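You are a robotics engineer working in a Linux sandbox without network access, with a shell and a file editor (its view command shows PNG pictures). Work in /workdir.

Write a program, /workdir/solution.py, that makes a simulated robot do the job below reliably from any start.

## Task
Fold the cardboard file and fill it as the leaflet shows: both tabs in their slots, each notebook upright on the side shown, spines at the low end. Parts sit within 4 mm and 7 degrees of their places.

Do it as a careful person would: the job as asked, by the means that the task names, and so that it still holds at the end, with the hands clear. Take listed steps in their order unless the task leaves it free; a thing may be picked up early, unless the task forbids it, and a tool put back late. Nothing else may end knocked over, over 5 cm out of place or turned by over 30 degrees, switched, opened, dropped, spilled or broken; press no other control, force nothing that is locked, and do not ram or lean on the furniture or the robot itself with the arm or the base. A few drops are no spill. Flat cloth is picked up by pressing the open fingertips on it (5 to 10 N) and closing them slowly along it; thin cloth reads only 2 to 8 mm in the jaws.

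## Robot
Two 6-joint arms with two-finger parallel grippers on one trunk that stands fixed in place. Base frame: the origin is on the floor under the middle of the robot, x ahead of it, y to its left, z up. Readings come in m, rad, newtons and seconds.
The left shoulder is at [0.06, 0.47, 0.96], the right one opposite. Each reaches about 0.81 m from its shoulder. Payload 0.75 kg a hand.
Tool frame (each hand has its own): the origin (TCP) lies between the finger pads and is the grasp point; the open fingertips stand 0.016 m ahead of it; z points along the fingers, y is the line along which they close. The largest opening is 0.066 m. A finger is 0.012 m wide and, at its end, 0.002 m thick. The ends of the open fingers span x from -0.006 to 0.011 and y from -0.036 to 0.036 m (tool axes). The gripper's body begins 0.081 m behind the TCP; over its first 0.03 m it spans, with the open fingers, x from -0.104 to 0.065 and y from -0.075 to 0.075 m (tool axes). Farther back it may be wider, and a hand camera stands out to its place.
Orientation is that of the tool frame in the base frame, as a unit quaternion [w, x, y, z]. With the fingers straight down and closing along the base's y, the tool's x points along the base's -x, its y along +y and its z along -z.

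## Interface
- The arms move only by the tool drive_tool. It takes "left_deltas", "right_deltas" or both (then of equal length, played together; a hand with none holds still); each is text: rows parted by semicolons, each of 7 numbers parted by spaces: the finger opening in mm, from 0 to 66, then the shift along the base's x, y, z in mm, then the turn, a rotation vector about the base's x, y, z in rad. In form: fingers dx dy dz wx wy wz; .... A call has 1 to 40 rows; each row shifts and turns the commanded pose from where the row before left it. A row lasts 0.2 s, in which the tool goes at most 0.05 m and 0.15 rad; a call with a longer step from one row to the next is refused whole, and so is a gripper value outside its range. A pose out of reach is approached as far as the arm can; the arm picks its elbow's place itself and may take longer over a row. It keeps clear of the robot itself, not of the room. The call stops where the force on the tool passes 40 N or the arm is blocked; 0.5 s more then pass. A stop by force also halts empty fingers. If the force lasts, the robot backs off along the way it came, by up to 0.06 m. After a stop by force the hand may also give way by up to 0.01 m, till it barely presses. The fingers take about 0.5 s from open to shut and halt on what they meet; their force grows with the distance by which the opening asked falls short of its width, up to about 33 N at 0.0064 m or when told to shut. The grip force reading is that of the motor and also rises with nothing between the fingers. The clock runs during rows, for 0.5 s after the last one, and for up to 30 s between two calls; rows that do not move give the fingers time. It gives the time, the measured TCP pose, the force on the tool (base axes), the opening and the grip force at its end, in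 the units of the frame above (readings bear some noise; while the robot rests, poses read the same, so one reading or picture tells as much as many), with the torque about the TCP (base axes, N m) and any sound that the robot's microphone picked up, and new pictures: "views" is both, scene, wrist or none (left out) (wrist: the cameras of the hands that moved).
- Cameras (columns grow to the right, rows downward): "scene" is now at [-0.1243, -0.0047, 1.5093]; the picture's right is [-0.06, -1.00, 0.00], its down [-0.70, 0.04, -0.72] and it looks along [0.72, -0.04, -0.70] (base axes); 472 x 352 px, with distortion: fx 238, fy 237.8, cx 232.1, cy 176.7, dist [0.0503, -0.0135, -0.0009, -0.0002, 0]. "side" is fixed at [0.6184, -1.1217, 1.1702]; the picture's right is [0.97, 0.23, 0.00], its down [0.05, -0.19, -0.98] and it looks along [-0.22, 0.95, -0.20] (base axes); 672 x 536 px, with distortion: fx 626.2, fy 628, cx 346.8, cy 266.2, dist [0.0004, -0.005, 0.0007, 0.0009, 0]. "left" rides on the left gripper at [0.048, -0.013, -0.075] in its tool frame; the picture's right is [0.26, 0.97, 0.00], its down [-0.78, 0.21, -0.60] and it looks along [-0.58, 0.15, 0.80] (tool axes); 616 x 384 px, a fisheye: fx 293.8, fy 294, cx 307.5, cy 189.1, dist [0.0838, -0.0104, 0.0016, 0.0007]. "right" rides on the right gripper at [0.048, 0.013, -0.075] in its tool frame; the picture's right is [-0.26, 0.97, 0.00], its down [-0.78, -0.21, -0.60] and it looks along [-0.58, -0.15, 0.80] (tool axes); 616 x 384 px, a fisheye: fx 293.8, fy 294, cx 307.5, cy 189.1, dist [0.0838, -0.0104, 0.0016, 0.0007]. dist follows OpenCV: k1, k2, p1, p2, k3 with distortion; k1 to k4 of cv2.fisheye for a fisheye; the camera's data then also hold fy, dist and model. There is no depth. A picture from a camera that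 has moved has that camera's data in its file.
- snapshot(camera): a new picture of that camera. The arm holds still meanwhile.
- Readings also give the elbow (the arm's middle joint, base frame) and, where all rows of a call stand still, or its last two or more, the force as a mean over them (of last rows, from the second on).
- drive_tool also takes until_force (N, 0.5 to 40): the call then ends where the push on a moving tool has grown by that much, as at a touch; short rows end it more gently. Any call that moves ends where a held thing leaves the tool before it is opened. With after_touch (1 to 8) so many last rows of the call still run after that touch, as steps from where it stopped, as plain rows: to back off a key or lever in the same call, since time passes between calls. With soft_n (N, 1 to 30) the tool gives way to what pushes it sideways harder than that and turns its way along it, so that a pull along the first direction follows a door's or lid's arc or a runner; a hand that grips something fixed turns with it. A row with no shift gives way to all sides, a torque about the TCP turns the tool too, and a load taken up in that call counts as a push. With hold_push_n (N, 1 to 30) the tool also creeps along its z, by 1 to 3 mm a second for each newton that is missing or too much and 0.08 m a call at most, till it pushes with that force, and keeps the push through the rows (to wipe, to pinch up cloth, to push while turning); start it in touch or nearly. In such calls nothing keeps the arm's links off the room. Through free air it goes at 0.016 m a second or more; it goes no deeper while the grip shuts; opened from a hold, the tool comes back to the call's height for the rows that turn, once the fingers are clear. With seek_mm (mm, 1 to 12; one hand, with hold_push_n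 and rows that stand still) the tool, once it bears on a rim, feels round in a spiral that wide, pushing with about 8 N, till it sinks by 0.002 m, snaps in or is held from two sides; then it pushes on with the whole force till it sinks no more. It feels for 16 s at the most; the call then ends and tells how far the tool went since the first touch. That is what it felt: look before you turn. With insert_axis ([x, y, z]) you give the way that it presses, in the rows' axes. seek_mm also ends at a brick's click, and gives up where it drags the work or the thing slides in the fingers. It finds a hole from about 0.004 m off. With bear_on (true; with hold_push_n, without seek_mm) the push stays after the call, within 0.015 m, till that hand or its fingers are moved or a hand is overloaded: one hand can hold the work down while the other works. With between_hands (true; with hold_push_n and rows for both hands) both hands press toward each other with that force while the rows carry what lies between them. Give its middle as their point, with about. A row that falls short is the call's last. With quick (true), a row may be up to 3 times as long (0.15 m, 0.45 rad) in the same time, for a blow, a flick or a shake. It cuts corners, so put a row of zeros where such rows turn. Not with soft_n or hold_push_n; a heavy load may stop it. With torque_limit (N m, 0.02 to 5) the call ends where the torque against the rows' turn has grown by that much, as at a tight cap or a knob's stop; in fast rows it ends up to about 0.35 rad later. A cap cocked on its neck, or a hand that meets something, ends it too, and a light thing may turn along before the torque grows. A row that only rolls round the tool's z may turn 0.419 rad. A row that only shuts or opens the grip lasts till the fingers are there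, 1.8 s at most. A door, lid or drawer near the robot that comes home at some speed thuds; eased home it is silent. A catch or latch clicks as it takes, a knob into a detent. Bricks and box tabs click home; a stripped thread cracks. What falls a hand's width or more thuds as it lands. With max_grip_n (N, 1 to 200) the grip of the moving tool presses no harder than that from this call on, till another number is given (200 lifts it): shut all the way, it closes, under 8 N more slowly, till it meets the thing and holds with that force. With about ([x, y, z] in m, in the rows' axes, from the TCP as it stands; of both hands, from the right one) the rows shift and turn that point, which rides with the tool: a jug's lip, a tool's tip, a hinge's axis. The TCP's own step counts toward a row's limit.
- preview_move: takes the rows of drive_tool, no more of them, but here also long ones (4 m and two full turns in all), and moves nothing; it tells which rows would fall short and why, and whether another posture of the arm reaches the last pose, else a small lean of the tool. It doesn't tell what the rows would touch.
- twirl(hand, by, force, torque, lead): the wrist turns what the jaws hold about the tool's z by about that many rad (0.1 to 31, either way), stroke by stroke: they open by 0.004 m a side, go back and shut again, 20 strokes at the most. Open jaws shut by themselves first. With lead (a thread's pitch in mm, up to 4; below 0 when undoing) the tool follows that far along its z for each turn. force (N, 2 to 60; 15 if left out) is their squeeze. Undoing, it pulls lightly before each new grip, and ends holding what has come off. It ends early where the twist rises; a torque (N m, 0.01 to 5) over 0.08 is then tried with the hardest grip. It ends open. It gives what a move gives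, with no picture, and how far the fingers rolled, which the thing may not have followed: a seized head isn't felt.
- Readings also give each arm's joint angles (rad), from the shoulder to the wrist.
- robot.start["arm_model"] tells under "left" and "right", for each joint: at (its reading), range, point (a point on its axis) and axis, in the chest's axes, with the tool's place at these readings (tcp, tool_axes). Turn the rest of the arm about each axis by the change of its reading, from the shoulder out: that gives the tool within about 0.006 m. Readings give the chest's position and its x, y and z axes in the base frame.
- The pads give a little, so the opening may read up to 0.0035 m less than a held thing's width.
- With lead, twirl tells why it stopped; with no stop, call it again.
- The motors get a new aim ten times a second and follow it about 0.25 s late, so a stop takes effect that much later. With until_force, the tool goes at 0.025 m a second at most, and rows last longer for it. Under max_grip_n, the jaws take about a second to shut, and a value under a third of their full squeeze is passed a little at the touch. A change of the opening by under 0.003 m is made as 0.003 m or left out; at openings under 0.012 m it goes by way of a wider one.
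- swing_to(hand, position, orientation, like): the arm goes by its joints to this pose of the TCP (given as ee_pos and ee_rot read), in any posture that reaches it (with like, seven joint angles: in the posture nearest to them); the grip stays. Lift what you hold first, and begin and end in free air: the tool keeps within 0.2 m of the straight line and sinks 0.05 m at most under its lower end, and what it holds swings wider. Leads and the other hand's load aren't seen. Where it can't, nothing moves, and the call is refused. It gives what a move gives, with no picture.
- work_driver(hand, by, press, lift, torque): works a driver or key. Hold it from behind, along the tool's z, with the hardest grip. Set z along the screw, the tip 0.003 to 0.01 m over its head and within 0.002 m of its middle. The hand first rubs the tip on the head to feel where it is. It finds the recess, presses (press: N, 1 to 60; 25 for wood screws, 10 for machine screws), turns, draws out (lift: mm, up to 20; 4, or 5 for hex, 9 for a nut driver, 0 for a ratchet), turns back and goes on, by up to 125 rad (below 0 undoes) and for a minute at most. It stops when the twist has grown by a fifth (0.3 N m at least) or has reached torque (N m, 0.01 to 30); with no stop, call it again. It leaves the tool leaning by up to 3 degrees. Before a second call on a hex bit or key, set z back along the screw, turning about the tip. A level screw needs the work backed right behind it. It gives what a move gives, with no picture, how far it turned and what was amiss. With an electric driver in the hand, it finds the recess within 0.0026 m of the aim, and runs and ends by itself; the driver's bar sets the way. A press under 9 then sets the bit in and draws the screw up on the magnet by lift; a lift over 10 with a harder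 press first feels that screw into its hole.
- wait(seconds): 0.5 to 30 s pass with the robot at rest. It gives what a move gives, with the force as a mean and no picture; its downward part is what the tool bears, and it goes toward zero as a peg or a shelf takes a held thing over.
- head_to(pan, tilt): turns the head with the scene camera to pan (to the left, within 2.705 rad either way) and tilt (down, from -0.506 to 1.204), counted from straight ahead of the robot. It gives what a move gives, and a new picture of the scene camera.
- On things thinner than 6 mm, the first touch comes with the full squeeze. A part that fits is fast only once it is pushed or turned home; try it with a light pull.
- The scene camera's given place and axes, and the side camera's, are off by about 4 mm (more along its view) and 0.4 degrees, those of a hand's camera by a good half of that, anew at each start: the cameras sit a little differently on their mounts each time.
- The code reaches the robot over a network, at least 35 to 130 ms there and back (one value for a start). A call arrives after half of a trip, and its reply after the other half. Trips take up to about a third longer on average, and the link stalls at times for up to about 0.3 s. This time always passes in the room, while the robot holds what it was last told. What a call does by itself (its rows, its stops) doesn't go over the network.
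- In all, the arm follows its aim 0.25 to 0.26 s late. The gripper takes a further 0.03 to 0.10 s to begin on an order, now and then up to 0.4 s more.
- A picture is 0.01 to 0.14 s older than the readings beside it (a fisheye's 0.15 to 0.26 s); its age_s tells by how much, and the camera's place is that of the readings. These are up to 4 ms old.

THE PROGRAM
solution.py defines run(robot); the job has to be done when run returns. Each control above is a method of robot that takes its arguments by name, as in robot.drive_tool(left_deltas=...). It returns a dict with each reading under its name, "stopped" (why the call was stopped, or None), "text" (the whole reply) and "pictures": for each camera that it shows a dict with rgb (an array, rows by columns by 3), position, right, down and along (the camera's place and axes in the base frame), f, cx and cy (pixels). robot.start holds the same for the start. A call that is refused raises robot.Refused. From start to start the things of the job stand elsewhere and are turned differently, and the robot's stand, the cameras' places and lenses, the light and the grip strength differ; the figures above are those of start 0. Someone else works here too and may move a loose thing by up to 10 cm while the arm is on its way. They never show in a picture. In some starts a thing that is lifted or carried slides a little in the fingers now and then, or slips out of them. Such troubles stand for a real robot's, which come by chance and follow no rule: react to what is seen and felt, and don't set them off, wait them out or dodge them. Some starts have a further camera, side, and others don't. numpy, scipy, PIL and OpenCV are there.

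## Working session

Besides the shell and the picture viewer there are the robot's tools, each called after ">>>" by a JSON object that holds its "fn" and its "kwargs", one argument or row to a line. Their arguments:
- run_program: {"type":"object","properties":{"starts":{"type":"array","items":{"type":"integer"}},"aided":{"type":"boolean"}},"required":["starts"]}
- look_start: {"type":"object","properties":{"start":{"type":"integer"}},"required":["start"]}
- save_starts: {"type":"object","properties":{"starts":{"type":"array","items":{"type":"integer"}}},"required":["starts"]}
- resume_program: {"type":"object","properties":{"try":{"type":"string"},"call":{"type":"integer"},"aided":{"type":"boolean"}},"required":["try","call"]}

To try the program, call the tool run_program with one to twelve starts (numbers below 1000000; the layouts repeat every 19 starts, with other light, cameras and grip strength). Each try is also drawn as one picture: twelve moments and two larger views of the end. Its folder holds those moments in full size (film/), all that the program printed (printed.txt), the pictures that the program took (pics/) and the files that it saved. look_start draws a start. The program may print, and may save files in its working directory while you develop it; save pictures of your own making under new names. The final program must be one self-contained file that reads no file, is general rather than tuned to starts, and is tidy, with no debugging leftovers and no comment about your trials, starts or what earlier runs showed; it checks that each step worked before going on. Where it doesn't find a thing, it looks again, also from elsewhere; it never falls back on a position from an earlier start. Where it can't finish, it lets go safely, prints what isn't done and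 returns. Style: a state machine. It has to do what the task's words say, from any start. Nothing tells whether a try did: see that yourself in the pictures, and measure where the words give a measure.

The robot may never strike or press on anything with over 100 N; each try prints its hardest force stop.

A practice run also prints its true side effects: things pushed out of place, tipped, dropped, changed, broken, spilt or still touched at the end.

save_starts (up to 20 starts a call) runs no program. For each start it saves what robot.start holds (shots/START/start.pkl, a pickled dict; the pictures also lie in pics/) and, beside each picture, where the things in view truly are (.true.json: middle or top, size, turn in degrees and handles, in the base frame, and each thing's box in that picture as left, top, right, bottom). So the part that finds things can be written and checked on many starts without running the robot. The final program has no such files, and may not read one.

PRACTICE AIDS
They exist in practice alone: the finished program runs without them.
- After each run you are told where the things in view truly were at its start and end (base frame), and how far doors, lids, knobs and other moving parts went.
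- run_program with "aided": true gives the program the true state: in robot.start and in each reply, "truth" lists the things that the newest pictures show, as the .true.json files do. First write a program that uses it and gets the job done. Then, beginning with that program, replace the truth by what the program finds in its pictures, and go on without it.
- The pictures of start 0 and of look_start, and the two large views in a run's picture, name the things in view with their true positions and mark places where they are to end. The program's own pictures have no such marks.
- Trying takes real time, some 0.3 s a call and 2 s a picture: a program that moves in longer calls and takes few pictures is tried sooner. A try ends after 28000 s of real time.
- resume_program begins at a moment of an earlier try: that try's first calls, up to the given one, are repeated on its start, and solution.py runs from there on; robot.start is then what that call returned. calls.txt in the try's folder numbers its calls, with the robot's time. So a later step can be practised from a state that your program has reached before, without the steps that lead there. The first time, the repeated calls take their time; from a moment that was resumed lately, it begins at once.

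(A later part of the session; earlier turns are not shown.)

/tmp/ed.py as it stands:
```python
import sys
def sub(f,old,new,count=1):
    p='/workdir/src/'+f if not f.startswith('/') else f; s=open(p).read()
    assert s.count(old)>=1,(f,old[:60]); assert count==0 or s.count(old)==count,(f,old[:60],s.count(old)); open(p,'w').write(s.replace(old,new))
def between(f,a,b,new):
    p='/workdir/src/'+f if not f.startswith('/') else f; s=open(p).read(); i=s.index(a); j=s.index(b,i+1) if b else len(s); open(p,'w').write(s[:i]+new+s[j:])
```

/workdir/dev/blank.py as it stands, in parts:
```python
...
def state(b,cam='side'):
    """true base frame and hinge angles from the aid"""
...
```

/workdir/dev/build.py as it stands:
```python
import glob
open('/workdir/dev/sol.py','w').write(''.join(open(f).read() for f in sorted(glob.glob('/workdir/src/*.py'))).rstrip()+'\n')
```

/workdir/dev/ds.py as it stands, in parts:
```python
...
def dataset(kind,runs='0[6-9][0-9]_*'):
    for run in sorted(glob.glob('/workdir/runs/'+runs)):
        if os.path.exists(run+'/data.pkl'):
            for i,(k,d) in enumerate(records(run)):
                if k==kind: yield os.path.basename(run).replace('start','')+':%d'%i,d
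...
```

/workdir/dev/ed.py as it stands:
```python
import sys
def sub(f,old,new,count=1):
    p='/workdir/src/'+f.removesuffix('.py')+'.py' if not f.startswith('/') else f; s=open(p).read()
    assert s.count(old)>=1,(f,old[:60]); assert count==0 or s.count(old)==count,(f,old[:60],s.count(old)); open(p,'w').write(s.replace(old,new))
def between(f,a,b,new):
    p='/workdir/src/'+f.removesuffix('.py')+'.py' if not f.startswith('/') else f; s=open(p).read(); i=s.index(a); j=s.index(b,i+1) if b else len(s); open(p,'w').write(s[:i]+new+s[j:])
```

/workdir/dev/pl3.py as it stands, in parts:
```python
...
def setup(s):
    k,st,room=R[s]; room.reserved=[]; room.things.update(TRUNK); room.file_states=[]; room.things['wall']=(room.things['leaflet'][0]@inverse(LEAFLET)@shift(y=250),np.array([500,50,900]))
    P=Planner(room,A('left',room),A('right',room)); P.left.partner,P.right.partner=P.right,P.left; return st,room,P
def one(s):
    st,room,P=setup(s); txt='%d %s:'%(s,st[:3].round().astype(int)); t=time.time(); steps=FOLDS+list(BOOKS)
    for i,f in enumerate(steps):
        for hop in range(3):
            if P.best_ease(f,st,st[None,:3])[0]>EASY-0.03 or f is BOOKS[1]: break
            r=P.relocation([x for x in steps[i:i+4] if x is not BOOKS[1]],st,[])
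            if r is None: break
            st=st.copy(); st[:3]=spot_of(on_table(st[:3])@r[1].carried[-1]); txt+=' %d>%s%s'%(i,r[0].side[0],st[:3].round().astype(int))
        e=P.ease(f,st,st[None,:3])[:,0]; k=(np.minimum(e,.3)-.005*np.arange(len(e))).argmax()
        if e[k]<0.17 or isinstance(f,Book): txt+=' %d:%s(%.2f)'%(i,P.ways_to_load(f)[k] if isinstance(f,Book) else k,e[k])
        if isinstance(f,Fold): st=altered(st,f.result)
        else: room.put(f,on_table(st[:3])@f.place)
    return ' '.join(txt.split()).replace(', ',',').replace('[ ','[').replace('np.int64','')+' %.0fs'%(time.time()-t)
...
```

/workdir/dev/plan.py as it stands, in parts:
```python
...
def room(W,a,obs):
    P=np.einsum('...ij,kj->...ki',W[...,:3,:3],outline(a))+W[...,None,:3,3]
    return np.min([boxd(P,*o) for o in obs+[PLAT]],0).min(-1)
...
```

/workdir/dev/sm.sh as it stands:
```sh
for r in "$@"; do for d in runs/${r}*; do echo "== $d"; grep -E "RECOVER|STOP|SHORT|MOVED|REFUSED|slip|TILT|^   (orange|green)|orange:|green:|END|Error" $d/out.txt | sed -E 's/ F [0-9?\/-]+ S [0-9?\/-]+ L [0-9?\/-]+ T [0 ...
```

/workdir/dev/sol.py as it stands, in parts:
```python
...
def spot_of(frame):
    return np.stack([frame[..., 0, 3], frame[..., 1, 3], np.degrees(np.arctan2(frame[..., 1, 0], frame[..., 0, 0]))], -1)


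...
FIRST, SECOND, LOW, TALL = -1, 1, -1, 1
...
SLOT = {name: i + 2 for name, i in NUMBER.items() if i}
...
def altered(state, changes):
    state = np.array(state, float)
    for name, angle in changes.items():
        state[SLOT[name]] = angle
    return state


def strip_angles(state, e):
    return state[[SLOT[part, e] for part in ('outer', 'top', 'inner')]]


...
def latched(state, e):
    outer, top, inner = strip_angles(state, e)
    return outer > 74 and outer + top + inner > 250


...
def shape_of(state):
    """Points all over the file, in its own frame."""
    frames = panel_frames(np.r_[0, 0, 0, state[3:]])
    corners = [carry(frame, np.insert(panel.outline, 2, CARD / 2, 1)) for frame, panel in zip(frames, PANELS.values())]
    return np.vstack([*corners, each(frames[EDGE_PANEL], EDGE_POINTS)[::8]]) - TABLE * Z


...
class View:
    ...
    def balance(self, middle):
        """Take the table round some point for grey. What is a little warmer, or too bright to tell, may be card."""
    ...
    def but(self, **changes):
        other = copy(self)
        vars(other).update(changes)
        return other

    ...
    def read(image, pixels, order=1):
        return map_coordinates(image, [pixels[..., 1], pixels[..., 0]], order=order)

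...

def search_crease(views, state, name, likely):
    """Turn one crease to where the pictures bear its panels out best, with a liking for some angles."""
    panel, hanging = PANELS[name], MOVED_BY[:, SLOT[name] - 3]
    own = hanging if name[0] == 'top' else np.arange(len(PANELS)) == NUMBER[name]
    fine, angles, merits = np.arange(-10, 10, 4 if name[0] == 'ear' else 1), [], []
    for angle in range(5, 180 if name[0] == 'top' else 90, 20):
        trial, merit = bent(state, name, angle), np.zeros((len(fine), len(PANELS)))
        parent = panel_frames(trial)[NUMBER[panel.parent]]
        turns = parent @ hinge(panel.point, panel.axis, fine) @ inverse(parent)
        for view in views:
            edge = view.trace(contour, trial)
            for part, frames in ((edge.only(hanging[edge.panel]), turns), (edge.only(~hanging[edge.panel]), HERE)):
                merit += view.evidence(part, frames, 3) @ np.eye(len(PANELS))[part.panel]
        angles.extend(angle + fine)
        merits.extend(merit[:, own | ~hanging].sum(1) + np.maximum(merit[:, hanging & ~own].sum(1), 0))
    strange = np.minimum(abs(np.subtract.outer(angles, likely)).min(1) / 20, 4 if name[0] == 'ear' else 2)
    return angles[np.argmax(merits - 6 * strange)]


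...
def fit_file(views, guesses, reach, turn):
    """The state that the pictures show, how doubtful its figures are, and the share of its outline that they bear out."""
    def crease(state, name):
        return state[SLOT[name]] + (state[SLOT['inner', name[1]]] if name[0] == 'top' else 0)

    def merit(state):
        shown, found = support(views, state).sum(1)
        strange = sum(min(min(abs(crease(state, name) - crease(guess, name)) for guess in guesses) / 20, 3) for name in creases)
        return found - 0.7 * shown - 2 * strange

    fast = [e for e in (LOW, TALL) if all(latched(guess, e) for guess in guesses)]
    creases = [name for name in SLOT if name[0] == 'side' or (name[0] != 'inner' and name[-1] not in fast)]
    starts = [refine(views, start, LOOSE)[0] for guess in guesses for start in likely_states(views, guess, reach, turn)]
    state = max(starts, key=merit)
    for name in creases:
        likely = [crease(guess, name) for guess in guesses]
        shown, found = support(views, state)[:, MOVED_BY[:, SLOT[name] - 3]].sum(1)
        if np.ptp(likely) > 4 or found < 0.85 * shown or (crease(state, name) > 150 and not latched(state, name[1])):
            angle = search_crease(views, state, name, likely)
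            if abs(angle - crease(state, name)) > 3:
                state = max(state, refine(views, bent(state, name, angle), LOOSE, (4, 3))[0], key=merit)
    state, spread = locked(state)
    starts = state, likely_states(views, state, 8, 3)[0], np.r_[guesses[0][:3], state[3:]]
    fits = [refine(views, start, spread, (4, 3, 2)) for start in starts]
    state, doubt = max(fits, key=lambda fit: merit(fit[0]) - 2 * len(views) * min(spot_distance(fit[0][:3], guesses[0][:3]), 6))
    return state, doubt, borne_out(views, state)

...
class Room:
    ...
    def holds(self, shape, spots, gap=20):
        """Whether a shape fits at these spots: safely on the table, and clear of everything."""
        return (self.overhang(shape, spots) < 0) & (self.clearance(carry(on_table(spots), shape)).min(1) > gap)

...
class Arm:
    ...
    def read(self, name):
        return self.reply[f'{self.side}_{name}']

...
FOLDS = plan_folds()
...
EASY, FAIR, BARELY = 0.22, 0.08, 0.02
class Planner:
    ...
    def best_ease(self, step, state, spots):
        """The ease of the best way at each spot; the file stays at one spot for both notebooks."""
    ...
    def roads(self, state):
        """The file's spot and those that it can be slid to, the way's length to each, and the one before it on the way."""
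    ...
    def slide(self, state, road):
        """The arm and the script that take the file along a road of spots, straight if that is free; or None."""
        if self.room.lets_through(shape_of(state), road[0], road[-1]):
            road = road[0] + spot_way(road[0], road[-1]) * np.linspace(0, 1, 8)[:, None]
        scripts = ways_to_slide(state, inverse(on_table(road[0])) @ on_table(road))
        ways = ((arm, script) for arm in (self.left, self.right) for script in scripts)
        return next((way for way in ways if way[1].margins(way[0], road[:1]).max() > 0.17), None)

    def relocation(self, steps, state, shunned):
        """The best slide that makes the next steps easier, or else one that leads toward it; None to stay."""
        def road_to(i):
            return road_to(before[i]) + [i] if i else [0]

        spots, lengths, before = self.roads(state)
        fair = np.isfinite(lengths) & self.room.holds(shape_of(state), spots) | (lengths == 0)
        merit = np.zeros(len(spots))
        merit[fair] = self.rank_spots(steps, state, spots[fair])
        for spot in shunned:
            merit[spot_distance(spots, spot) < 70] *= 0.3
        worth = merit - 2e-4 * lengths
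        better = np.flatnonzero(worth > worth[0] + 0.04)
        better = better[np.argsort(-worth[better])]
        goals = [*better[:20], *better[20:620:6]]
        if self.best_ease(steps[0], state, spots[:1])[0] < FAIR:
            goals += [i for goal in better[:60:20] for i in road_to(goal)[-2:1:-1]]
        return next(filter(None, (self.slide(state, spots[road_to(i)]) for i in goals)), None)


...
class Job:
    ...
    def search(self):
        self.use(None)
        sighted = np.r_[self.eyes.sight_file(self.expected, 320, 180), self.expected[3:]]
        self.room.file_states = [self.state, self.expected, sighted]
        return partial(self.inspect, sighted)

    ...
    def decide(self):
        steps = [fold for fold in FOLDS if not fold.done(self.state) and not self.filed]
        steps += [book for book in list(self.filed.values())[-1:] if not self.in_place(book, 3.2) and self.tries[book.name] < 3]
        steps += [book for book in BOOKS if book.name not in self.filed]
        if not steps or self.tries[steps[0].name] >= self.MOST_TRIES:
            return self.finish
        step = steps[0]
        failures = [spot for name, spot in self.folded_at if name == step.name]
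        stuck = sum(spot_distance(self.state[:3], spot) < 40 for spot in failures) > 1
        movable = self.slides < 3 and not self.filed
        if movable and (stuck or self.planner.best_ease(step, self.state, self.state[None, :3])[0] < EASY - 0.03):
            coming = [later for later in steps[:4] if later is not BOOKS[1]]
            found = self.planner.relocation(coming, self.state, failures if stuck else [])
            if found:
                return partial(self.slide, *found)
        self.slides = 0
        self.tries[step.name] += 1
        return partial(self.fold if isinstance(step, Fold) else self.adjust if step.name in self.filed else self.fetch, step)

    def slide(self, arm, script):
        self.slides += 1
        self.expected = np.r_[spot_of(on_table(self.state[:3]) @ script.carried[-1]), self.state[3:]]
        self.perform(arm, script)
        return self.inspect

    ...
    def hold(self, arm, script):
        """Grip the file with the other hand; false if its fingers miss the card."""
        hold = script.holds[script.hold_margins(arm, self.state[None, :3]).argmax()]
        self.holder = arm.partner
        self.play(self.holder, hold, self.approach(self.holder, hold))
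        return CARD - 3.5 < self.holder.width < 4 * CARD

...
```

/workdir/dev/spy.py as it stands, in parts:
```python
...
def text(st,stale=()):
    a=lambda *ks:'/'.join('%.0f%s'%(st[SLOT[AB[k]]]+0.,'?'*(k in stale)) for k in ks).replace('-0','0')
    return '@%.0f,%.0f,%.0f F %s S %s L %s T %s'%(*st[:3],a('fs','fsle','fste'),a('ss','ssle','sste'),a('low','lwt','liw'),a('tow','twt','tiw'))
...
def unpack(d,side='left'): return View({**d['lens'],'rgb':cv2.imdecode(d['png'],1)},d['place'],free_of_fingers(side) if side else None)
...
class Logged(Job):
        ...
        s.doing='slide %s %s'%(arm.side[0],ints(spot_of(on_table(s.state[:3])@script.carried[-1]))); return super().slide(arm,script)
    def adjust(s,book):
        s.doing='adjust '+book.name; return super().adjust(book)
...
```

```bash
cd /workdir; cat > dev/edit.py <<'E'
from ed import *
sub('45_fit','''(crease(state, name) > 150 and not latched(state, name[1]))''','''(name[0] == 'top' and unlikely(state, name[1]))''')
sub('45_fit','''def search_crease(''','''def unlikely(state, e):
    """A wall that is not latched does not stay doubled."""
    return strip_angles(state, e)[1:].sum() > 168 and not latched(state, e)


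def search_crease(''')
sub('45_fit','''    for angle in range(5, 180 if name[0] == 'top' else 90, 20):
''','''    for angle in range(5, 90 if name[0] != 'top' else 180 if state[SLOT[panel.parent]] > 70 else 160, 20):
''')
sub('45_fit','return found - 0.7 * shown - 2 * strange','return found - 0.7 * shown - 2 * strange - 15 * (unlikely(state, LOW) + unlikely(state, TALL))')
sub('45_fit','''    return strip_angles(state, e)[1:].sum() > 168 and not latched(state, e)''','''    return bool(strip_angles(state, e)[1:].sum() > 168 and not latched(state, e))''')
E
python3 dev/edit.py && python3 dev/build.py; cat > dev/f8.py <<'E'
from ds import *
from multiprocessing import Pool
def one(x):
    t,d=x; V=[unpack(p,d['side']).balance(d['true'][:2]).but(boxes=d['boxes']) for p in d['views']]
    s,doubt,q=fit_file(V,d['guesses'],24,9); T=d['true']
    bad=[f.name for f in FOLDS if f.done(s)!=f.done(T)]
    return t,bad,text(s),text(T),q
if __name__=='__main__':
    X=[(t,d) for t,d in dataset('file',sys.argv[1]) if d['views'] and (re.search(sys.argv[2],d['doing']) or t in sys.argv[3:])]
    R=Pool(2).map(one,X,1); print(len(R))
    for r in R:
        if r[1] or r[0] in sys.argv[3:]: print(*r[:4],'%.2f'%r[4])
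E
timeout 570 python3 dev/f8.py '09[4-6]_*' latch 096_240:44 096_240:46; cat dev/p1.txt | tail -n +4
```

```text
30
096_240:42 ['fold the first low ear', 'curl the low wall'] @396,123,-138 F 65/31/75 S 55/66/75 L 50/79/23 T 46/-2/-2 @370,85,-145 F 51/64/63 S 54/60/62 L 42/28/7 T 36/5/4 0.49
096_240:44 [] @361,140,-130 F 51/64/62 S 53/54/64 L 38/34/4 T 37/-3/3 @362,140,-130 F 51/64/63 S 54/60/62 L 42/28/7 T 36/1/1 0.98
096_240:46 ['curl the low wall'] @358,160,-130 F 51/64/64 S 54/57/65 L 41/78/65 T 38/-5/2 @358,161,-130 F 51/64/63 S 54/60/62 L 42/28/7 T 35/1/1 0.94
6 [436 364 -109]: 3>l[460 360 -80] 7>l[340 400 -80] 12>l[460 400 -90] 16>l[380 240 -70] 18>l[380 140 90] 22>l[340 100 50] 22:((75,-16),(0,160),(0))(0.31) 23:((72,0),(0,212),(0))(0.36) 151s
16 [362 268 -39]: 0>l[380 180 -80] 3>l[360 160 -70] 4>l[420 180 -80] 4>l[340 280 -60] 4>l[420 180 -80] 4:7(0.07) 7>l[360 160 -70] 11>l[440 100 0] 14>l[400 300 -40] 16>l[380 100 -90] 22>l[400 -20 0] 22:((88,-14),(0,160),(0))(0.32) 23:((60,3),(0,212),(2))(0.36) 106s
17 [481 318 -85]: 7>l[400 260 -50] 11>l[420 440 -120] 16>l[360 240 -60] 18>l[380 140 90] 22>l[340 100 50] 22:((75,-16),(0,160),(0))(0.31) 23:((72,0),(0,212),(0))(0.36) 136s
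8 [309 158 -50]: 0>l[380 180 -80] 3>l[440 80 -80] 7>l[340 160 -80] 11>l[300 300 -100] 15>l[380 140 -100] 19>l[360 80 100] 22:((75,-16),(0,160),(0))(0.31) 23:((72,0),(0,212),(2))(0.30) 124s
```

```bash
cd /workdir; cat > dev/pl5.py <<'E'
from pl3 import *
s,i=int(sys.argv[1]),int(sys.argv[2]); st,room,P=setup(s); steps=FOLDS+list(BOOKS)
for f in steps[:i]:
    if isinstance(f,Fold): st=altered(st,f.result)
st[:3]=list(map(float,sys.argv[3:6])); shape=shape_of(st)
spots,lengths,before=P.roads(st); fair=np.isfinite(lengths)&room.holds(shape,spots); allfree=SPOTS[room.holds(shape,SPOTS)]
print(len(spots),np.isfinite(lengths).sum(),fair.sum(),len(allfree),'table',spot_of(room.table[0]),room.table[1],'rack',room.rack,'leaflet',room.leaflet,[(k,spot_of(v[0]),v[1]) for k,v in room.things.items() if k[0]=='clutter'])
e=P.best_ease(steps[i],st,spots[fair]); o=np.argsort(-e)[:12]
for k in o: print(spots[fair][k],'%.2f'%e[k],'%.0f'%lengths[fair][k],end='; ')
print(); e=P.best_ease(steps[i],st,allfree); o=np.argsort(-e)[:8]
for k in o: print(allfree[k],'%.2f'%e[k],end='; ')
E
python3 dev/pl5.py 16 4 420 180 -80; tail -n +8 dev/p1.txt
```

```text
375 160 71 120 table [605.8 249.6 -46. ] [ 485.  410. 1000.] rack [616.  -60.   59.2] leaflet [547.  324.9 -40. ] [(('clutter', 0), array([455., 715.,  45.]), array([127.2, 123.6,  60. ])), (('clutter', 1), array([943.8, 196.3,  45. ]), array([123.6, 136. ,  60. ]))]
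[400. 220. -30.] 0.40 397; [420. 200. -20.] 0.37 429; [420. 180. -20.] 0.30 428; [440. 180. -20.] 0.26 455; [420. 160. -10.] 0.23 454; [440. 160. -10.] 0.22 463; [420. 180. -10.] 0.20 442; [440. 160. -20.] 0.19 470; [420. 140. -10.] 0.18 474; [460. 160. -20.] 0.15 493; [440. 140. -10.] 0.14 483; [420. 180. -80.] 0.07 0; 
[400 220 -30] 0.40; [380 140 110] 0.38; [380  40 110] 0.37; [360 100 100] 0.37; [380  80 110] 0.37; [380 100 110] 0.37; [400  80 110] 0.37; [380  60 110] 0.37; 
```

```bash
cd /workdir; cat > dev/edit.py <<'E'
from ed import *
between('70_plan','        goals = [*better[:20]',None,'''        goals = np.r_[better[:20], better[20:620:6]]
        good = self.best_ease(steps[0], state, spots[np.r_[0, goals]]) > FAIR + 0.04
        halts = [i for goal in better[:60:20] for i in road_to(goal)[-2:1:-1] if not good[0]]
        slides = (self.slide(state, spots[road_to(i)]) for i in (*goals[good[1:]], *halts, *goals[~good[1:]]))
        return next(filter(None, slides), None)
''')
sub('80_job','self.slides < 3','self.slides < 4')
E
python3 dev/edit.py && python3 dev/build.py; sed -i 's/range(3):/range(4):/' dev/pl3.py; sleep 200; tail -n +8 dev/p1.txt; timeout 350 python3 dev/pl3.py 16
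```

```text
13 [424 198 -73]: 5>l[460 140 -30] 10>l[420 280 -30] 14>l[460 240 -90] 18>l[420 160 110] 22>l[360 100 90] 22:((88,-14),(0,160),(2))(0.32) 23:((82,-5),(0,212),(3))(0.28) 162s
15 [361 361 -85]: 4>l[440 460 -120] 7>l[340 460 -80] 12>l[460 440 -90] 16>l[380 240 -70] 18>l[360 120 80] 22>l[260 20 80] 22:((15,3),(0,160),(0))(0.41) 23:((15,3),(185,156),(0))(0.50) 142s
18 [420 311 -118]: 2>l[380 300 -60] 5>l[340 320 -110] 10>l[360 320 -90] 16>l[300 140 -100] 18>l[360 120 80] 22>l[280 20 80] 22:((15,3),(0,160),(0))(0.41) 23:((15,3),(185,156),(0))(0.42) 126s
2 [450 315 -102]: 7>l[340 400 -80] 12>l[460 400 -90] 16>l[380 100 -100] 22>l[340 -40 20] 22:((15,3),(0,160),(1))(0.41) 23:((30,5),(0,212),(0))(0.43) 111s
16 [362 268 -39]: 0>l[380 180 -80] 3>l[360 160 -70] 4>l[340 280 -60] 4>l[380 220 -20] 5>l[440 140 -10] 10>l[400 240 -30] 12>l[420 280 -40] 15>l[380 140 -100] 19>l[360 80 100] 22:((75,-16),(0,160),(0))(0.31) 23:((72,0),(0,212),(2))(0.30) 131s
```

```bash
cd /workdir; grep -h END runs/09[56]*/out.txt | cut -c1-100; python3 - <<'E'
import re
s=open('dev/spy.py').read()
s=s.replace("    def adjust(s,book):","""    def hold(s,arm,script):
        if arm.opening<30 and 'latch' in s.doing: s.robot.notes.append('REHOLD w%.0f'%arm.width)
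        return super().hold(arm,script)
    def adjust(s,book):""")
open('dev/spy.py','w').write(s)
E
sed -i 's/RECOVER|STOP/REHOLD|thud|RECOVER|STOP/' dev/sm.sh; cat solution.py; sleep 240; tail -n +12 dev/p1.txt
```

```text
END (look)  sim 1617 real 2197 cpu 467
END (look)  sim 1596 real 2293 cpu 557
END (look)  sim 1809 real 2394 cpu 552
END (look)  sim 1834 real 2486 cpu 525
END (look)  sim 2137 real 2413 cpu 727
END (look)  sim 1693 real 1950 cpu 629
END (look)  sim 1656 real 1839 cpu 414
END (look)  sim 2071 real 2353 cpu 639
import sys
sys.path.insert(0,'/workdir/dev')
from spy import *
def run(robot):
    launch(robot,Logged,MOST_TROUBLES=8)
3 [371 346 -88]: 2>l[360 200 -50] 5>l[340 420 -110] 10>l[360 420 -90] 16>l[380 240 -70] 18>l[360 120 80] 22>l[280 20 80] 22:((15,3),(0,160),(0))(0.41) 23:((15,3),(185,156),(0))(0.42) 97s
4 [425 307 -108]: 3>l[440 280 -90] 7>l[340 400 -80] 12>l[460 400 -90] 16>l[400 220 -70] 18>l[360 120 80] 22>l[300 20 60] 22:((15,3),(0,160),(0))(0.41) 23:((30,5),(0,212),(0))(0.50) 169s
5 [425 111 -95]: 4>l[460 340 -70] 11>l[420 420 -120] 16>l[420 80 -130] 21>l[380 0 120] 22:((88,-14),(0,160),(0))(0.32) 23:((45,5),(185,156),(0))(0.32) 143s
7 [375 308 -78]: 1>l[380 460 -110] 4>l[400 460 -120] 4:6(0.13) 7>l[300 460 -100] 10>l[360 460 -90] 16>l[380 240 -70] 18>l[360 120 80] 22>l[260 40 80] 22:((15,3),(0,160),(0))(0.41) 23:((30,5),(0,212),(0))(0.54) 103s
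9 [361 277 -73]: 1>l[440 160 -80] 7>l[360 200 -70] 11>l[340 320 -90] 15>l[380 120 -100] 19>l[360 80 100] 22:((88,-14),(0,160),(1))(0.32) 23:((82,-5),(185,156),(1))(0.28) 94s
11 [375 319 -109]: 3>l[360 280 -50] 5>l[340 460 -110] 10>l[360 460 -90] 16>l[380 240 -70] 18>l[380 140 90] 22>l[340 100 50] 22:((75,-16),(0,160),(0))(0.31) 23:((72,0),(0,212),(0))(0.36) 82s
12 [376 296 -107]: 4>l[440 400 -130] 8>l[360 400 -90] 16>l[380 240 -70] 18>l[360 120 80] 22>l[280 20 80] 22:((15,3),(0,160),(0))(0.41) 23:((15,3),(185,156),(0))(0.42) 114s
```

>>> {"fn": "run_program", "kwargs": {
  "starts": [260,261,263,257,264,267],
  "aided": true
}}

```text
start 260: the program ran to its end; ended at 1730 s after 853 calls; force stops 0; side effects: none; picture: runs/097_start260/film.png
truly, at the start (base frame, m): cardboard file middle [0.403, 0.194, 0.741], turned -73.0 degrees; orange notebook middle [0.687, -0.124, 0.842], turned 24.0 degrees; green notebook middle [0.716, -0.19, 0.855], turned 24.0 degrees; cardboard file second side middle [0.484, 0.206, 0.741], turned to -0.0 degrees (shut 90.0, open 0.0); cardboard file second side low ear middle [0.428, 0.313, 0.741], turned to 0.0 degrees (shut 90.0, open 0.0); cardboard file first side middle [0.328, 0.159, 0.741], turned to -0.0 degrees (shut 90.0, open 0.0); cardboard file low outer wall middle [0.366, 0.315, 0.741], turned to 0.0 degrees (shut 90.0, open 0.0); cardboard file first side low ear middle [0.316, 0.279, 0.741], turned to 0.0 degrees (shut 90.0, open 0.0); cardboard file low wall top middle [0.357, 0.346, 0.741], turned to -0.0 degrees (shut 90.0, open 0.0); cardboard file second side tall ear middle [0.52, 0.117, 0.741], turned to 0.0 degrees (shut 90.0, open 0.0); cardboard file first side tall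 ear middle [0.348, 0.065, 0.741], turned to 0.0 degrees (shut 90.0, open 0.0); cardboard file low inner wall middle [0.348, 0.376, 0.741], turned to -0.0 degrees (shut 90.0, open 0.0); cardboard file tall outer wall middle [0.449, 0.043, 0.741], turned to 0.0 degrees (shut 90.0, open 0.0); file leaflet middle [0.689, 0.343, 0.873], turned -49.0 degrees; cardboard file tall wall top middle [0.467, -0.019, 0.741], turned to -0.0 degrees (shut 90.0, open 0.0); cardboard file tall inner wall middle [0.485, -0.078, 0.741], turned to -0.0 degrees (shut 90.0, open 0.0)
truly, at the end (base frame, m): cardboard file middle [0.393, -0.037, 0.741], turned -11.0 degrees; orange notebook middle [0.387, -0.05, 0.835], turned -11.0 degrees; green notebook middle [0.396, -0.023, 0.848], turned -11.0 degrees; file leaflet middle [0.689, 0.343, 0.873], turned -49.0 degrees; blue cloth middle [0.459, 0.672, 0.761], its own corners [[0.413, 0.766, 0.741], [0.438, 0.656, 0.741], [0.512, 0.544, 0.741], [0.497, 0.773, 0.744]], 24% lying open
truly, parts that move: cardboard file second side turns from 90 (shut) to 0 (open) degrees: -0 at the start, -0 to 123.3 on the way, 90.1 at the end; cardboard file second side low ear turns from 90 (shut) to 0 (open) degrees: 0 at the start, 0 to 118.3 on the way, 89 at the end; cardboard file first side turns from 90 (shut) to 0 (open) degrees: -0 at the start, -0 to 122.8 on the way, 90.6 at the end; cardboard file low outer wall turns from 90 (shut) to 0 (open) degrees: 0 at the start, -1.9 to 96.2 on the way, 89.5 at the end; cardboard file first side low ear turns from 90 (shut) to 0 (open) degrees: 0 at the start, 0 to 118 on the way, 89 at the end; cardboard file low wall top turns from 90 (shut) to 0 (open) degrees: -0 at the start, -0.1 to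 121 on the way, 84.6 at the end; cardboard file second side tall ear turns from 90 (shut) to 0 (open) degrees: 0 at the start, 0 to 111.7 on the way, 89 at the end; cardboard file first side tall ear turns from 90 (shut) to 0 (open) degrees: 0 at the start, -2.2 to 118.3 on the way, 89 at the end
Not done: put the orange notebook in its place.

start 261: the program ran to its end; ended at 1726 s after 952 calls; force stops 1, the hardest at 40 N; side effects: none; picture: runs/097_start261/film.png
truly, at the start (base frame, m): cardboard file middle [0.361, 0.247, 0.741], turned -67.0 degrees; orange notebook middle [0.625, -0.119, 0.842], turned 39.0 degrees; green notebook middle [0.67, -0.175, 0.855], turned 39.0 degrees; cardboard file first side tall ear middle [0.321, 0.113, 0.741], turned to 0.0 degrees (shut 90.0, open 0.0); cardboard file tall outer wall middle [0.424, 0.102, 0.741], turned to 0.0 degrees (shut 90.0, open 0.0); cardboard file first side middle [0.291, 0.204, 0.741], turned to -0.0 degrees (shut 90.0, open 0.0); cardboard file second side tall ear middle [0.486, 0.184, 0.741], turned to 0.0 degrees (shut 90.0, open 0.0); cardboard file second side middle [0.441, 0.269, 0.741], turned to -0.0 degrees (shut 90.0, open 0.0); cardboard file tall wall top middle [0.449, 0.043, 0.741], turned to -0.0 degrees (shut 90.0, open 0.0); cardboard file first side low ear middle [0.265, 0.322, 0.741], turned to 0.0 degrees (shut 90.0, open 0.0); cardboard file second side low ear middle [0.373, 0.369, 0.741], turned to 0.0 degrees (shut 90.0, open 0.0); cardboard file low outer wall middle [0.311, 0.363, 0.741], turned to 0.0 degrees (shut 90.0, open 0.0); cardboard file tall inner wall middle [0.474, -0.014, 0.741], turned to -0.0 degrees (shut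 90.0, open 0.0); cardboard file low wall top middle [0.298, 0.393, 0.741], turned to -0.0 degrees (shut 90.0, open 0.0); cardboard file low inner wall middle [0.286, 0.422, 0.741], turned to -0.0 degrees (shut 90.0, open 0.0); file leaflet middle [0.645, 0.373, 0.873], turned -36.0 degrees
truly, at the end (base frame, m): cardboard file middle [0.313, 0.116, 0.741], turned 90.0 degrees; orange notebook middle [0.33, 0.115, 0.835], turned 91.0 degrees; green notebook middle [0.299, 0.115, 0.848], turned 90.0 degrees; file leaflet middle [0.645, 0.373, 0.873], turned -36.0 degrees; cardboard file tall wall top middle [0.312, 0.21, 0.862], turned to 94.9 degrees (shut 90.0, open 0.0); cardboard file first side tall ear middle [0.33, 0.21, 0.8], turned to 89.0 degrees (shut 90.0, open 0.0); cardboard file tall outer wall middle [0.312, 0.213, 0.802], turned to 89.8 degrees (shut 90.0, open 0.0); cardboard file tall inner wall middle [0.312, 0.206, 0.803], turned to 84.8 degrees (shut 90.0, open 0.0); blue cloth middle [0.424, 0.707, 0.761], its own corners [[0.378, 0.801, 0.741], [0.402, 0.691, 0.741], [0.477, 0.579, 0.741], [0.462, 0.808, 0.744]], 24% lying open; cardboard file second side tall ear middle [0.295, 0.21, 0.8], turned to 89.0 degrees (shut 90.0, open 0.0)
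truly, parts that move: cardboard file first side tall ear turns from 90 (shut) to 0 (open) degrees: 0 at the start, -1.1 to 117 on the way, 89 at the end; cardboard file tall outer wall turns from 90 (shut) to 0 (open) degrees: 0 at the start, -1.1 to 90.9 on the way, 89.8 at the end; cardboard file first side turns from 90 (shut) to 0 (open) degrees: -0 at the start, -0 to 119.4 on the way, 89.7 at the end; cardboard file second side tall ear turns from 90 (shut) to 0 (open) degrees: 0 at the start, 0 to 117 on the way, 89 at the end; cardboard file second side turns from 90 (shut) to 0 (open) degrees: -0 at the start, -0 to 123.8 on the way, 90.2 at the end; cardboard file tall wall top turns from 90 (shut) to 0 (open) degrees: -0 at the start, -0.3 to 156.8 on the way, 94.9 at the end; cardboard file first side low ear turns from 90 (shut) to 0 (open) degrees: 0 at the start, 0 to 116.9 on the way, 89 at the end; cardboard file second side low ear turns from 90 (shut) to 0 (open) degrees: 0 at the start, 0 to 116.7 on the way, 89 at the end
The file is folded and filled.

start 263: the program ran to its end; ended at 521 s after 246 calls; force stops 0; side effects: none; picture: runs/097_start263/film.png
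truly, at the start (base frame, m): cardboard file middle [0.359, 0.267, 0.741], turned -39.0 degrees; orange notebook middle [0.581, -0.05, 0.842], turned 62.0 degrees; green notebook middle [0.645, -0.084, 0.855], turned 62.0 degrees; cardboard file second side middle [0.419, 0.323, 0.741], turned to -0.0 degrees (shut 90.0, open 0.0); cardboard file second side tall ear middle [0.499, 0.269, 0.741], turned to 0.0 degrees (shut 90.0, open 0.0); cardboard file first side middle [0.317, 0.196, 0.741], turned to -0.0 degrees (shut 90.0, open 0.0); cardboard file tall outer wall middle [0.482, 0.168, 0.741], turned to 0.0 degrees (shut 90.0, open 0.0); cardboard file first side tall ear middle [0.386, 0.129, 0.741], turned to 0.0 degrees (shut 90.0, open 0.0); file leaflet middle [0.601, 0.394, 0.873], turned -40.0 degrees; cardboard file second side low ear middle [0.312, 0.38, 0.741], turned to 0.0 degrees (shut 90.0, open 0.0); cardboard file first side low ear middle [0.239, 0.288, 0.741], turned to 0.0 degrees (shut 90.0, open 0.0); cardboard file low outer wall middle [0.26, 0.346, 0.741], turned to 0.0 degrees (shut 90.0, open 0.0); cardboard file low wall top middle [0.235, 0.366, 0.741], turned to -0.0 degrees (shut 90.0, open 0.0); notebook rack middle [0.613, -0.067, 0.775], turned -28.0 degrees; cardboard file low inner wall middle [0.21, 0.386, 0.741], turned to -0.0 degrees (shut 90.0, open 0.0); cardboard file tall inner wall middle [0.58, 0.089, 0.741], turned to -0.0 degrees (shut 90.0, open 0.0)
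truly, at the end (base frame, m): cardboard file middle [0.337, 0.24, 0.741], turned -71.0 degrees; orange notebook middle [0.581, -0.05, 0.842], turned 62.0 degrees; green notebook middle [0.645, -0.084, 0.855], turned 62.0 degrees; file leaflet middle [0.601, 0.394, 0.873], turned -40.0 degrees; cardboard file second side low ear middle [0.353, 0.358, 0.757], turned to 29.0 degrees (shut 90.0, open 0.0); cardboard file low inner wall middle [0.274, 0.42, 0.743], turned to 0.0 degrees (shut 90.0, open 0.0); cardboard file low wall top middle [0.285, 0.39, 0.742], turned to 0.3 degrees (shut 90.0, open 0.0); cardboard file low outer wall middle [0.295, 0.359, 0.742], turned to 0.5 degrees (shut 90.0, open 0.0); cardboard file second side middle [0.415, 0.255, 0.76], turned to 21.7 degrees (shut 90.0, open 0.0); cardboard file first side low ear middle [0.251, 0.321, 0.757], turned to 29.4 degrees (shut 90.0, open 0.0); blue cloth middle [0.389, 0.743, 0.761], its own corners [[0.342, 0.836, 0.741], [0.367, 0.726, 0.741], [0.441, 0.614, 0.741], [0.426, 0.844, 0.744]], 24% lying open
truly, parts that move: cardboard file second side turns from 90 (shut) to 0 (open) degrees: -0 at the start, -0 to 52.1 on the way, 21.7 at the end; cardboard file second side tall ear turns from 90 (shut) to 0 (open) degrees: 0 at the start, 0 to 0.2 on the way, 0.2 at the end; cardboard file first side turns from 90 (shut) to 0 (open) degrees: -0 at the start, -0 to 48 on the way, 19.7 at the end; cardboard file tall outer wall turns from 90 (shut) to 0 (open) degrees: 0 at the start, -0.1 to 0 on the way, 0 at the end; cardboard file first side tall ear turns from 90 (shut) to 0 (open) degrees: 0 at the start, 0 to 0.1 on the way, 0.1 at the end; cardboard file second side low ear turns from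 90 (shut) to 0 (open) degrees: 0 at the start, 0 to 58.3 on the way, 29 at the end; cardboard file first side low ear turns from 90 (shut) to 0 (open) degrees: 0 at the start, 0 to 60.6 on the way, 29.4 at the end; cardboard file low outer wall turns from 90 (shut) to 0 (open) degrees: 0 at the start, 0 to 0.9 on the way, 0.5 at the end
Trouble: what the hand came for does not look as it did
Trouble: no room to raise the first side
Trouble: no room to raise the first side
Trouble: no room to raise the first side
Trouble: no room to raise the first side
Trouble: no room to raise the first side
Trouble: no room to raise the first side
Not done: raise the first side; fold the first side; raise the second side; fold the second side; fold the first tall ear; fold the second tall ear; fold the first low ear; fold the second low ear; raise the tall wall; raise the low wall; curl the low wall; latch the low wall; curl the tall wall; latch the tall wall; stand the first side; stand the second side; put the orange notebook in its place; put the green notebook in its place.

start 257: the program ran to its end; ended at 2194 s after 1146 calls; force stops 0; side effects: none; picture: runs/097_start257/film.png
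truly, at the start (base frame, m): cardboard file middle [0.516, 0.28, 0.741], turned -122.0 degrees; orange notebook middle [0.425, -0.144, 0.842], turned 24.0 degrees; green notebook middle [0.454, -0.209, 0.855], turned 24.0 degrees; cardboard file first side tall ear middle [0.383, 0.237, 0.741], turned to 0.0 degrees (shut 90.0, open 0.0); cardboard file tall outer wall middle [0.432, 0.146, 0.741], turned to 0.0 degrees (shut 90.0, open 0.0); cardboard file first side middle [0.441, 0.314, 0.741], turned to -0.0 degrees (shut 90.0, open 0.0); cardboard file tall wall top middle [0.398, 0.092, 0.741], turned to -0.0 degrees (shut 90.0, open 0.0); blue plug middle [0.582, -0.579, 0.746], turned 0.0 degrees; cardboard file tall inner wall middle [0.365, 0.039, 0.741], turned to -0.0 degrees (shut 90.0, open 0.0); cardboard file second side tall ear middle [0.535, 0.141, 0.741], turned to 0.0 degrees (shut 90.0, open 0.0); cardboard file second side middle [0.579, 0.227, 0.741], turned to -0.0 degrees (shut 90.0, open 0.0); cardboard file first side low ear middle [0.524, 0.402, 0.741], turned to 0.0 degrees (shut 90.0, open 0.0); cardboard file low outer wall middle [0.584, 0.387, 0.741], turned to 0.0 degrees (shut 90.0, open 0.0); green plug middle [0.68, -0.577, 0.746], turned 0.0 degrees; cardboard file second side low ear middle [0.623, 0.34, 0.741], turned to 0.0 degrees (shut 90.0, open 0.0); cardboard file low wall top middle [0.601, 0.414, 0.741], turned to -0.0 degrees (shut 90.0, open 0.0)
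truly, at the end (base frame, m): cardboard file middle [0.339, -0.001, 0.741], turned 80.0 degrees; orange notebook middle [0.354, -0.002, 0.835], turned 80.0 degrees; green notebook middle [0.326, 0.001, 0.848], turned 80.0 degrees; blue plug middle [0.582, -0.579, 0.746], turned 0.0 degrees
truly, parts that move: cardboard file first side tall ear turns from 90 (shut) to 0 (open) degrees: 0 at the start, -0.5 to 116.9 on the way, 89 at the end; cardboard file tall outer wall turns from 90 (shut) to 0 (open) degrees: 0 at the start, -1.1 to 93.7 on the way, 89.8 at the end; cardboard file first side turns from 90 (shut) to 0 (open) degrees: -0 at the start, -0 to 121.6 on the way, 89.7 at the end; cardboard file tall wall top turns from 90 (shut) to 0 (open) degrees: -0 at the start, -0.2 to 157.1 on the way, 94.3 at the end; cardboard file tall inner wall turns from 90 (shut) to 0 (open) degrees: -0 at the start, -0.2 to 113.4 on the way, 85.3 at the end; cardboard file second side tall ear turns from 90 (shut) to 0 (open) degrees: 0 at the start, -3.5 to 110.9 on the way, 89 at the end; cardboard file second side turns from 90 (shut) to 0 (open) degrees: -0 at the start, -0 to 122.9 on the way, 90.5 at the end; cardboard file first side low ear turns from 90 (shut) to 0 (open) degrees: 0 at the start, 0 to 120.7 on the way, 89 at the end
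The file is folded and filled.

start 264: the program ran to its end; ended at 1823 s after 896 calls; force stops 0; side effects: none; picture: runs/097_start264/film.png
truly, at the start (base frame, m): cardboard file middle [0.476, 0.315, 0.741], turned -85.0 degrees; orange notebook middle [0.462, -0.075, 0.842], turned -27.0 degrees; green notebook middle [0.429, -0.139, 0.855], turned -27.0 degrees; blue plug middle [0.532, -0.529, 0.746], turned 0.0 degrees; cardboard file first side middle [0.395, 0.297, 0.741], turned to -0.0 degrees (shut 90.0, open 0.0); cardboard file first side tall ear middle [0.395, 0.2, 0.741], turned to 0.0 degrees (shut 90.0, open 0.0); green plug middle [0.63, -0.527, 0.746], turned 0.0 degrees; cardboard file first side low ear middle [0.408, 0.417, 0.741], turned to 0.0 degrees (shut 90.0, open 0.0); cardboard file tall outer wall middle [0.489, 0.158, 0.741], turned to 0.0 degrees (shut 90.0, open 0.0); cardboard file tall wall top middle [0.495, 0.094, 0.741], turned to -0.0 degrees (shut 90.0, open 0.0); cardboard file low outer wall middle [0.465, 0.441, 0.741], turned to 0.0 degrees (shut 90.0, open 0.0); cardboard file second side middle [0.558, 0.311, 0.741], turned to -0.0 degrees (shut 90.0, open 0.0); green plug middle [0.682, -0.535, 0.746], turned 0.0 degrees; cardboard file second side tall ear middle [0.575, 0.216, 0.741], turned to 0.0 degrees (shut 90.0, open 0.0); cardboard file low wall top middle [0.462, 0.473, 0.741], turned to -0.0 degrees (shut 90.0, open 0.0); cardboard file second side low ear middle [0.525, 0.427, 0.741], turned to 0.0 degrees (shut 90.0, open 0.0)
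truly, at the end (base frame, m): cardboard file middle [0.34, 0.092, 0.741], turned 49.0 degrees; orange notebook middle [0.353, 0.083, 0.835], turned 49.0 degrees; green notebook middle [0.329, 0.1, 0.848], turned 50.0 degrees; blue plug middle [0.532, -0.529, 0.746], turned 0.0 degrees; cardboard file tall wall top middle [0.401, 0.164, 0.862], turned to 94.1 degrees (shut 90.0, open 0.0); green plug middle [0.63, -0.527, 0.746], turned 0.0 degrees; cardboard file second side tall ear middle [0.388, 0.175, 0.8], turned to 89.0 degrees (shut 90.0, open 0.0); cardboard file tall outer wall middle [0.404, 0.166, 0.802], turned to 89.8 degrees (shut 90.0, open 0.0); cardboard file tall inner wall middle [0.399, 0.161, 0.803], turned to 85.6 degrees (shut 90.0, open 0.0); cardboard file first side tall ear middle [0.415, 0.152, 0.8], turned to 89.0 degrees (shut 90.0, open 0.0)
truly, parts that move: cardboard file first side turns from 90 (shut) to 0 (open) degrees: -0 at the start, -0 to 121.1 on the way, 89.2 at the end; cardboard file first side tall ear turns from 90 (shut) to 0 (open) degrees: 0 at the start, 0 to 117.6 on the way, 89 at the end; cardboard file first side low ear turns from 90 (shut) to 0 (open) degrees: 0 at the start, 0 to 121 on the way, 89 at the end; cardboard file tall outer wall turns from 90 (shut) to 0 (open) degrees: 0 at the start, -0.9 to 91 on the way, 89.8 at the end; cardboard file tall wall top turns from 90 (shut) to 0 (open) degrees: -0 at the start, -0.1 to 156.6 on the way, 94.1 at the end; cardboard file low outer wall turns from 90 (shut) to 0 (open) degrees: 0 at the start, -2 to 97 on the way, 89.5 at the end; cardboard file second side turns from 90 (shut) to 0 (open) degrees: -0 at the start, -0 to 123.9 on the way, 90.6 at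 the end; cardboard file second side tall ear turns from 90 (shut) to 0 (open) degrees: 0 at the start, 0 to 116.7 on the way, 89 at the end
The file is folded and filled.

start 267: the program ran to its end; ended at 1706 s after 889 calls; force stops 0; side effects: none; picture: runs/097_start267/film.png
truly, at the start (base frame, m): cardboard file middle [0.35, 0.13, 0.741], turned -70.0 degrees; orange notebook middle [0.678, -0.124, 0.842], turned 15.0 degrees; green notebook middle [0.696, -0.194, 0.855], turned 15.0 degrees; cardboard file tall wall top middle [0.427, -0.078, 0.741], turned to -0.0 degrees (shut 90.0, open 0.0); cardboard file tall inner wall middle [0.449, -0.136, 0.741], turned to -0.0 degrees (shut 90.0, open 0.0); cardboard file first side tall ear middle [0.303, -0.002, 0.741], turned to 0.0 degrees (shut 90.0, open 0.0); cardboard file tall outer wall middle [0.405, -0.018, 0.741], turned to 0.0 degrees (shut 90.0, open 0.0); cardboard file first side middle [0.277, 0.091, 0.741], turned to -0.0 degrees (shut 90.0, open 0.0); cardboard file second side middle [0.43, 0.148, 0.741], turned to -0.0 degrees (shut 90.0, open 0.0); cardboard file first side low ear middle [0.257, 0.21, 0.741], turned to 0.0 degrees (shut 90.0, open 0.0); cardboard file low outer wall middle [0.305, 0.249, 0.741], turned to 0.0 degrees (shut 90.0, open 0.0); cardboard file second side low ear middle [0.367, 0.251, 0.741], turned to 0.0 degrees (shut 90.0, open 0.0); cardboard file second side tall ear middle [0.471, 0.061, 0.741], turned to 0.0 degrees (shut 90.0, open 0.0); cardboard file low wall top middle [0.294, 0.279, 0.741], turned to -0.0 degrees (shut 90.0, open 0.0); cardboard file low inner wall middle [0.283, 0.309, 0.741], turned to -0.0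 degrees (shut 90.0, open 0.0); file leaflet middle [0.626, 0.277, 0.873], turned -44.0 degrees
truly, at the end (base frame, m): cardboard file middle [0.361, -0.065, 0.741], turned -27.0 degrees; orange notebook middle [0.354, -0.076, 0.835], turned -27.0 degrees; green notebook middle [0.368, -0.05, 0.848], turned -27.0 degrees; blue cloth middle [0.424, 0.637, 0.761], its own corners [[0.378, 0.73, 0.741], [0.402, 0.62, 0.741], [0.477, 0.508, 0.741], [0.462, 0.737, 0.744]], 24% lying open; file leaflet middle [0.625, 0.283, 0.873], turned -44.0 degrees; cardboard file tall wall top middle [0.445, -0.108, 0.863], turned to 87.9 degrees (shut 90.0, open 0.0)
truly, parts that move: cardboard file tall wall top turns from 90 (shut) to 0 (open) degrees: -0 at the start, -0.3 to 156.9 on the way, 87.9 at the end; cardboard file tall inner wall turns from 90 (shut) to 0 (open) degrees: -0 at the start, -0.2 to 101 on the way, 91.8 at the end; cardboard file first side tall ear turns from 90 (shut) to 0 (open) degrees: 0 at the start, -3.3 to 115.4 on the way, 89 at the end; cardboard file tall outer wall turns from 90 (shut) to 0 (open) degrees: 0 at the start, -1.3 to 90.8 on the way, 89.8 at the end; cardboard file first side turns from 90 (shut) to 0 (open) degrees: -0 at the start, -0 to 123 on the way, 90.6 at the end; cardboard file second side turns from 90 (shut) to 0 (open) degrees: -0 at the start, -0 to 123.9 on the way, 89.1 at the end; cardboard file first side low ear turns from 90 (shut) to 0 (open) degrees: 0 at the start, 0 to 117.1 on the way, 89 at the end; cardboard file low outer wall turns from 90 (shut) to 0 (open) degrees: 0 at the start, -1.6 to 95.5 on the way, 89.5 at the end
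Trouble: the file is not where it should be
The file is folded and filled.
```

```bash
cd /workdir; sh dev/sm.sh 097_start260; cat runs/097_start263/out.txt | cut -c1-180; grep -h END runs/097*/out.txt | cut -c1-100
```

```text
== runs/097_start260
 179 raise first side:4(0.32) @439,158,-69 slip
 474 latch low wall:0(0.41) @440,118,-110 !sste+11 slip click
 584 latch tall wall:4(0.42) @398,-1,-61 slip click
 orange r3 err -2.8,-0.8,-0.6 yaw 0.1 
 orange held2 @-1.8,9.7,158.5 yaw -0.0 err 0.4,-0.9,-1.0 yaw 0.2 
 orange held2 @-3.7,9.3,146.5 yaw 1.0 tilt 1.0 err 0.5,-1.3,-0.2 yaw -0.1 (file err -1.4,1.1,0.4)
 orange l2 @-0.4,6.0,-0.5 yaw 1.0 err -0.3,0.1,0.0 yaw -0.8 (file err -1.0,1.5,0.1)
 orange l2 @-1.1,0.7,-0.5 yaw 1.0 err 0.4,0.3,0.4 yaw -0.9 (file err -0.6,1.3,-0.1)
 746 orange:(75, -16),(0, 160),3(0.30) @400,-40,-10 (file err 0.4,1.3,0.2) (file err -0.7,0.6,-0.6)
 orange l2 @-1.1,0.7,-0.5 yaw 1.0 err 0.0,0.0,0.3 yaw -0.7 
 green r2 err -3.7,-1.5,-1.9 yaw -0.7 
 green held2 @-0.3,15.1,210.0 yaw 1.0 err -0.6,-0.6,-0.6 yaw -0.6 
 green held2 @-1.6,0.6,149.0 yaw 1.0 err -0.5,0.2,-0.7 yaw -0.7 (file err -0.7,2.2,-0.2)
 green l2 @-0.3,0.5,0.0 yaw 0.5 err 0.5,0.6,-0.4 yaw -0.9 (file err -1.1,1.9,-0.2)
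 834 green:(82, -5),(0, 212),2(0.31) @406,-40,-11 (file err -0.5,1.5,0.3) (file err -0.7,2.0,-0.3)
 orange l4 @-3.7,0.7,-0.5 yaw 0.5 err -1.0,0.4,0.1 yaw 0.5 
 green l2 @-0.3,0.5,0.0 yaw 0.5 err -1.4,0.0,-0.7 yaw 0.2 
END (look) sim 1730 real 2099 cpu 456
  50 begin                        @360,263,-39 F 0/0/0 S 0/0/0 L 0/0/0 T 0/0/0 
  69 slide l 380,160,-80          @378,157,-80 F 0/0/0 S 0/0/0 L 0/0/0 T 0/0/0 
  88 lift first low ear:0(0.48)   @379,154,-80 F 0/29/0 S 0/0/0 L 0/0/0 T 0/0/0 e3 
  97 lift first side:4(0.21)      @379,154,-80 F 0/29/0 S 0/0/0 L 0/0/0 T 0/0/0 MOVED? RECOVER(what the hand came for does not look as it did)
 115 slide l 400,140,-80          @405,138,-79 F 0/29/0 S 0/0/0 L 1/0/0 T 0/0/0? 
 141 lift first side:5(0.22)      @403,126,-80 F 20/30/0 S 1/0/0 L 0/0/0 T 0/0/0 v3 
 160 lift second low ear:0(0.46)  @404,122,-80 F 20/30/0 S 0/29/0 L 0/0/0 T 0/0/0 
 187 lift second side:1(0.25)     @407,112,-83 F 20/29/0 S 22/29/0 L 0/0/0 T 0/0/0 e3 v3 
 205 slide l 340,240,-70          @338,236,-71 F 20/29/0 S 22/29/0 L 0/0/0 T 0/0/0? 
 211 raise the first side         @338,236,-71 F 20/29/0 S 22/29/0 L 0/0/0 T 0/0/0 RECOVER(no room to raise the first side)
 218 raise the first side         @338,236,-71 F 20/29/0 S 22/29/0 L 0/0/0 T 0/0/0 RECOVER(no room to raise the first side)
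 225 raise the first side         @338,236,-71 F 20/29/0 S 22/29/0 L 0/0/0 T 0/0/0 RECOVER(no room to raise the first side)
 231 raise the first side         @338,236,-71 F 20/29/0 S 22/29/0 L 0/0/0 T 0/0/0 RECOVER(no room to raise the first side)
 237 raise the first side         @338,236,-71 F 20/29/0 S 22/29/0 L 0/0/0 T 0/0/0? RECOVER(no room to raise the first side)
 243 raise the first side         @338,236,-71 F 20/29/0 S 22/29/0 L 0/0/0 T 0/0/0 RECOVER(no room to raise the first side)
END (look)  sim 521 real 707 cpu 188
END (look)  sim 2194 real 2638 cpu 640
END (look)  sim 1730 real 2099 cpu 456
END (look)  sim 1726 real 2124 cpu 436
END (look)  sim 521 real 707 cpu 188
END (look)  sim 1823 real 2275 cpu 579
END (look)  sim 1706 real 2110 cpu 464
```

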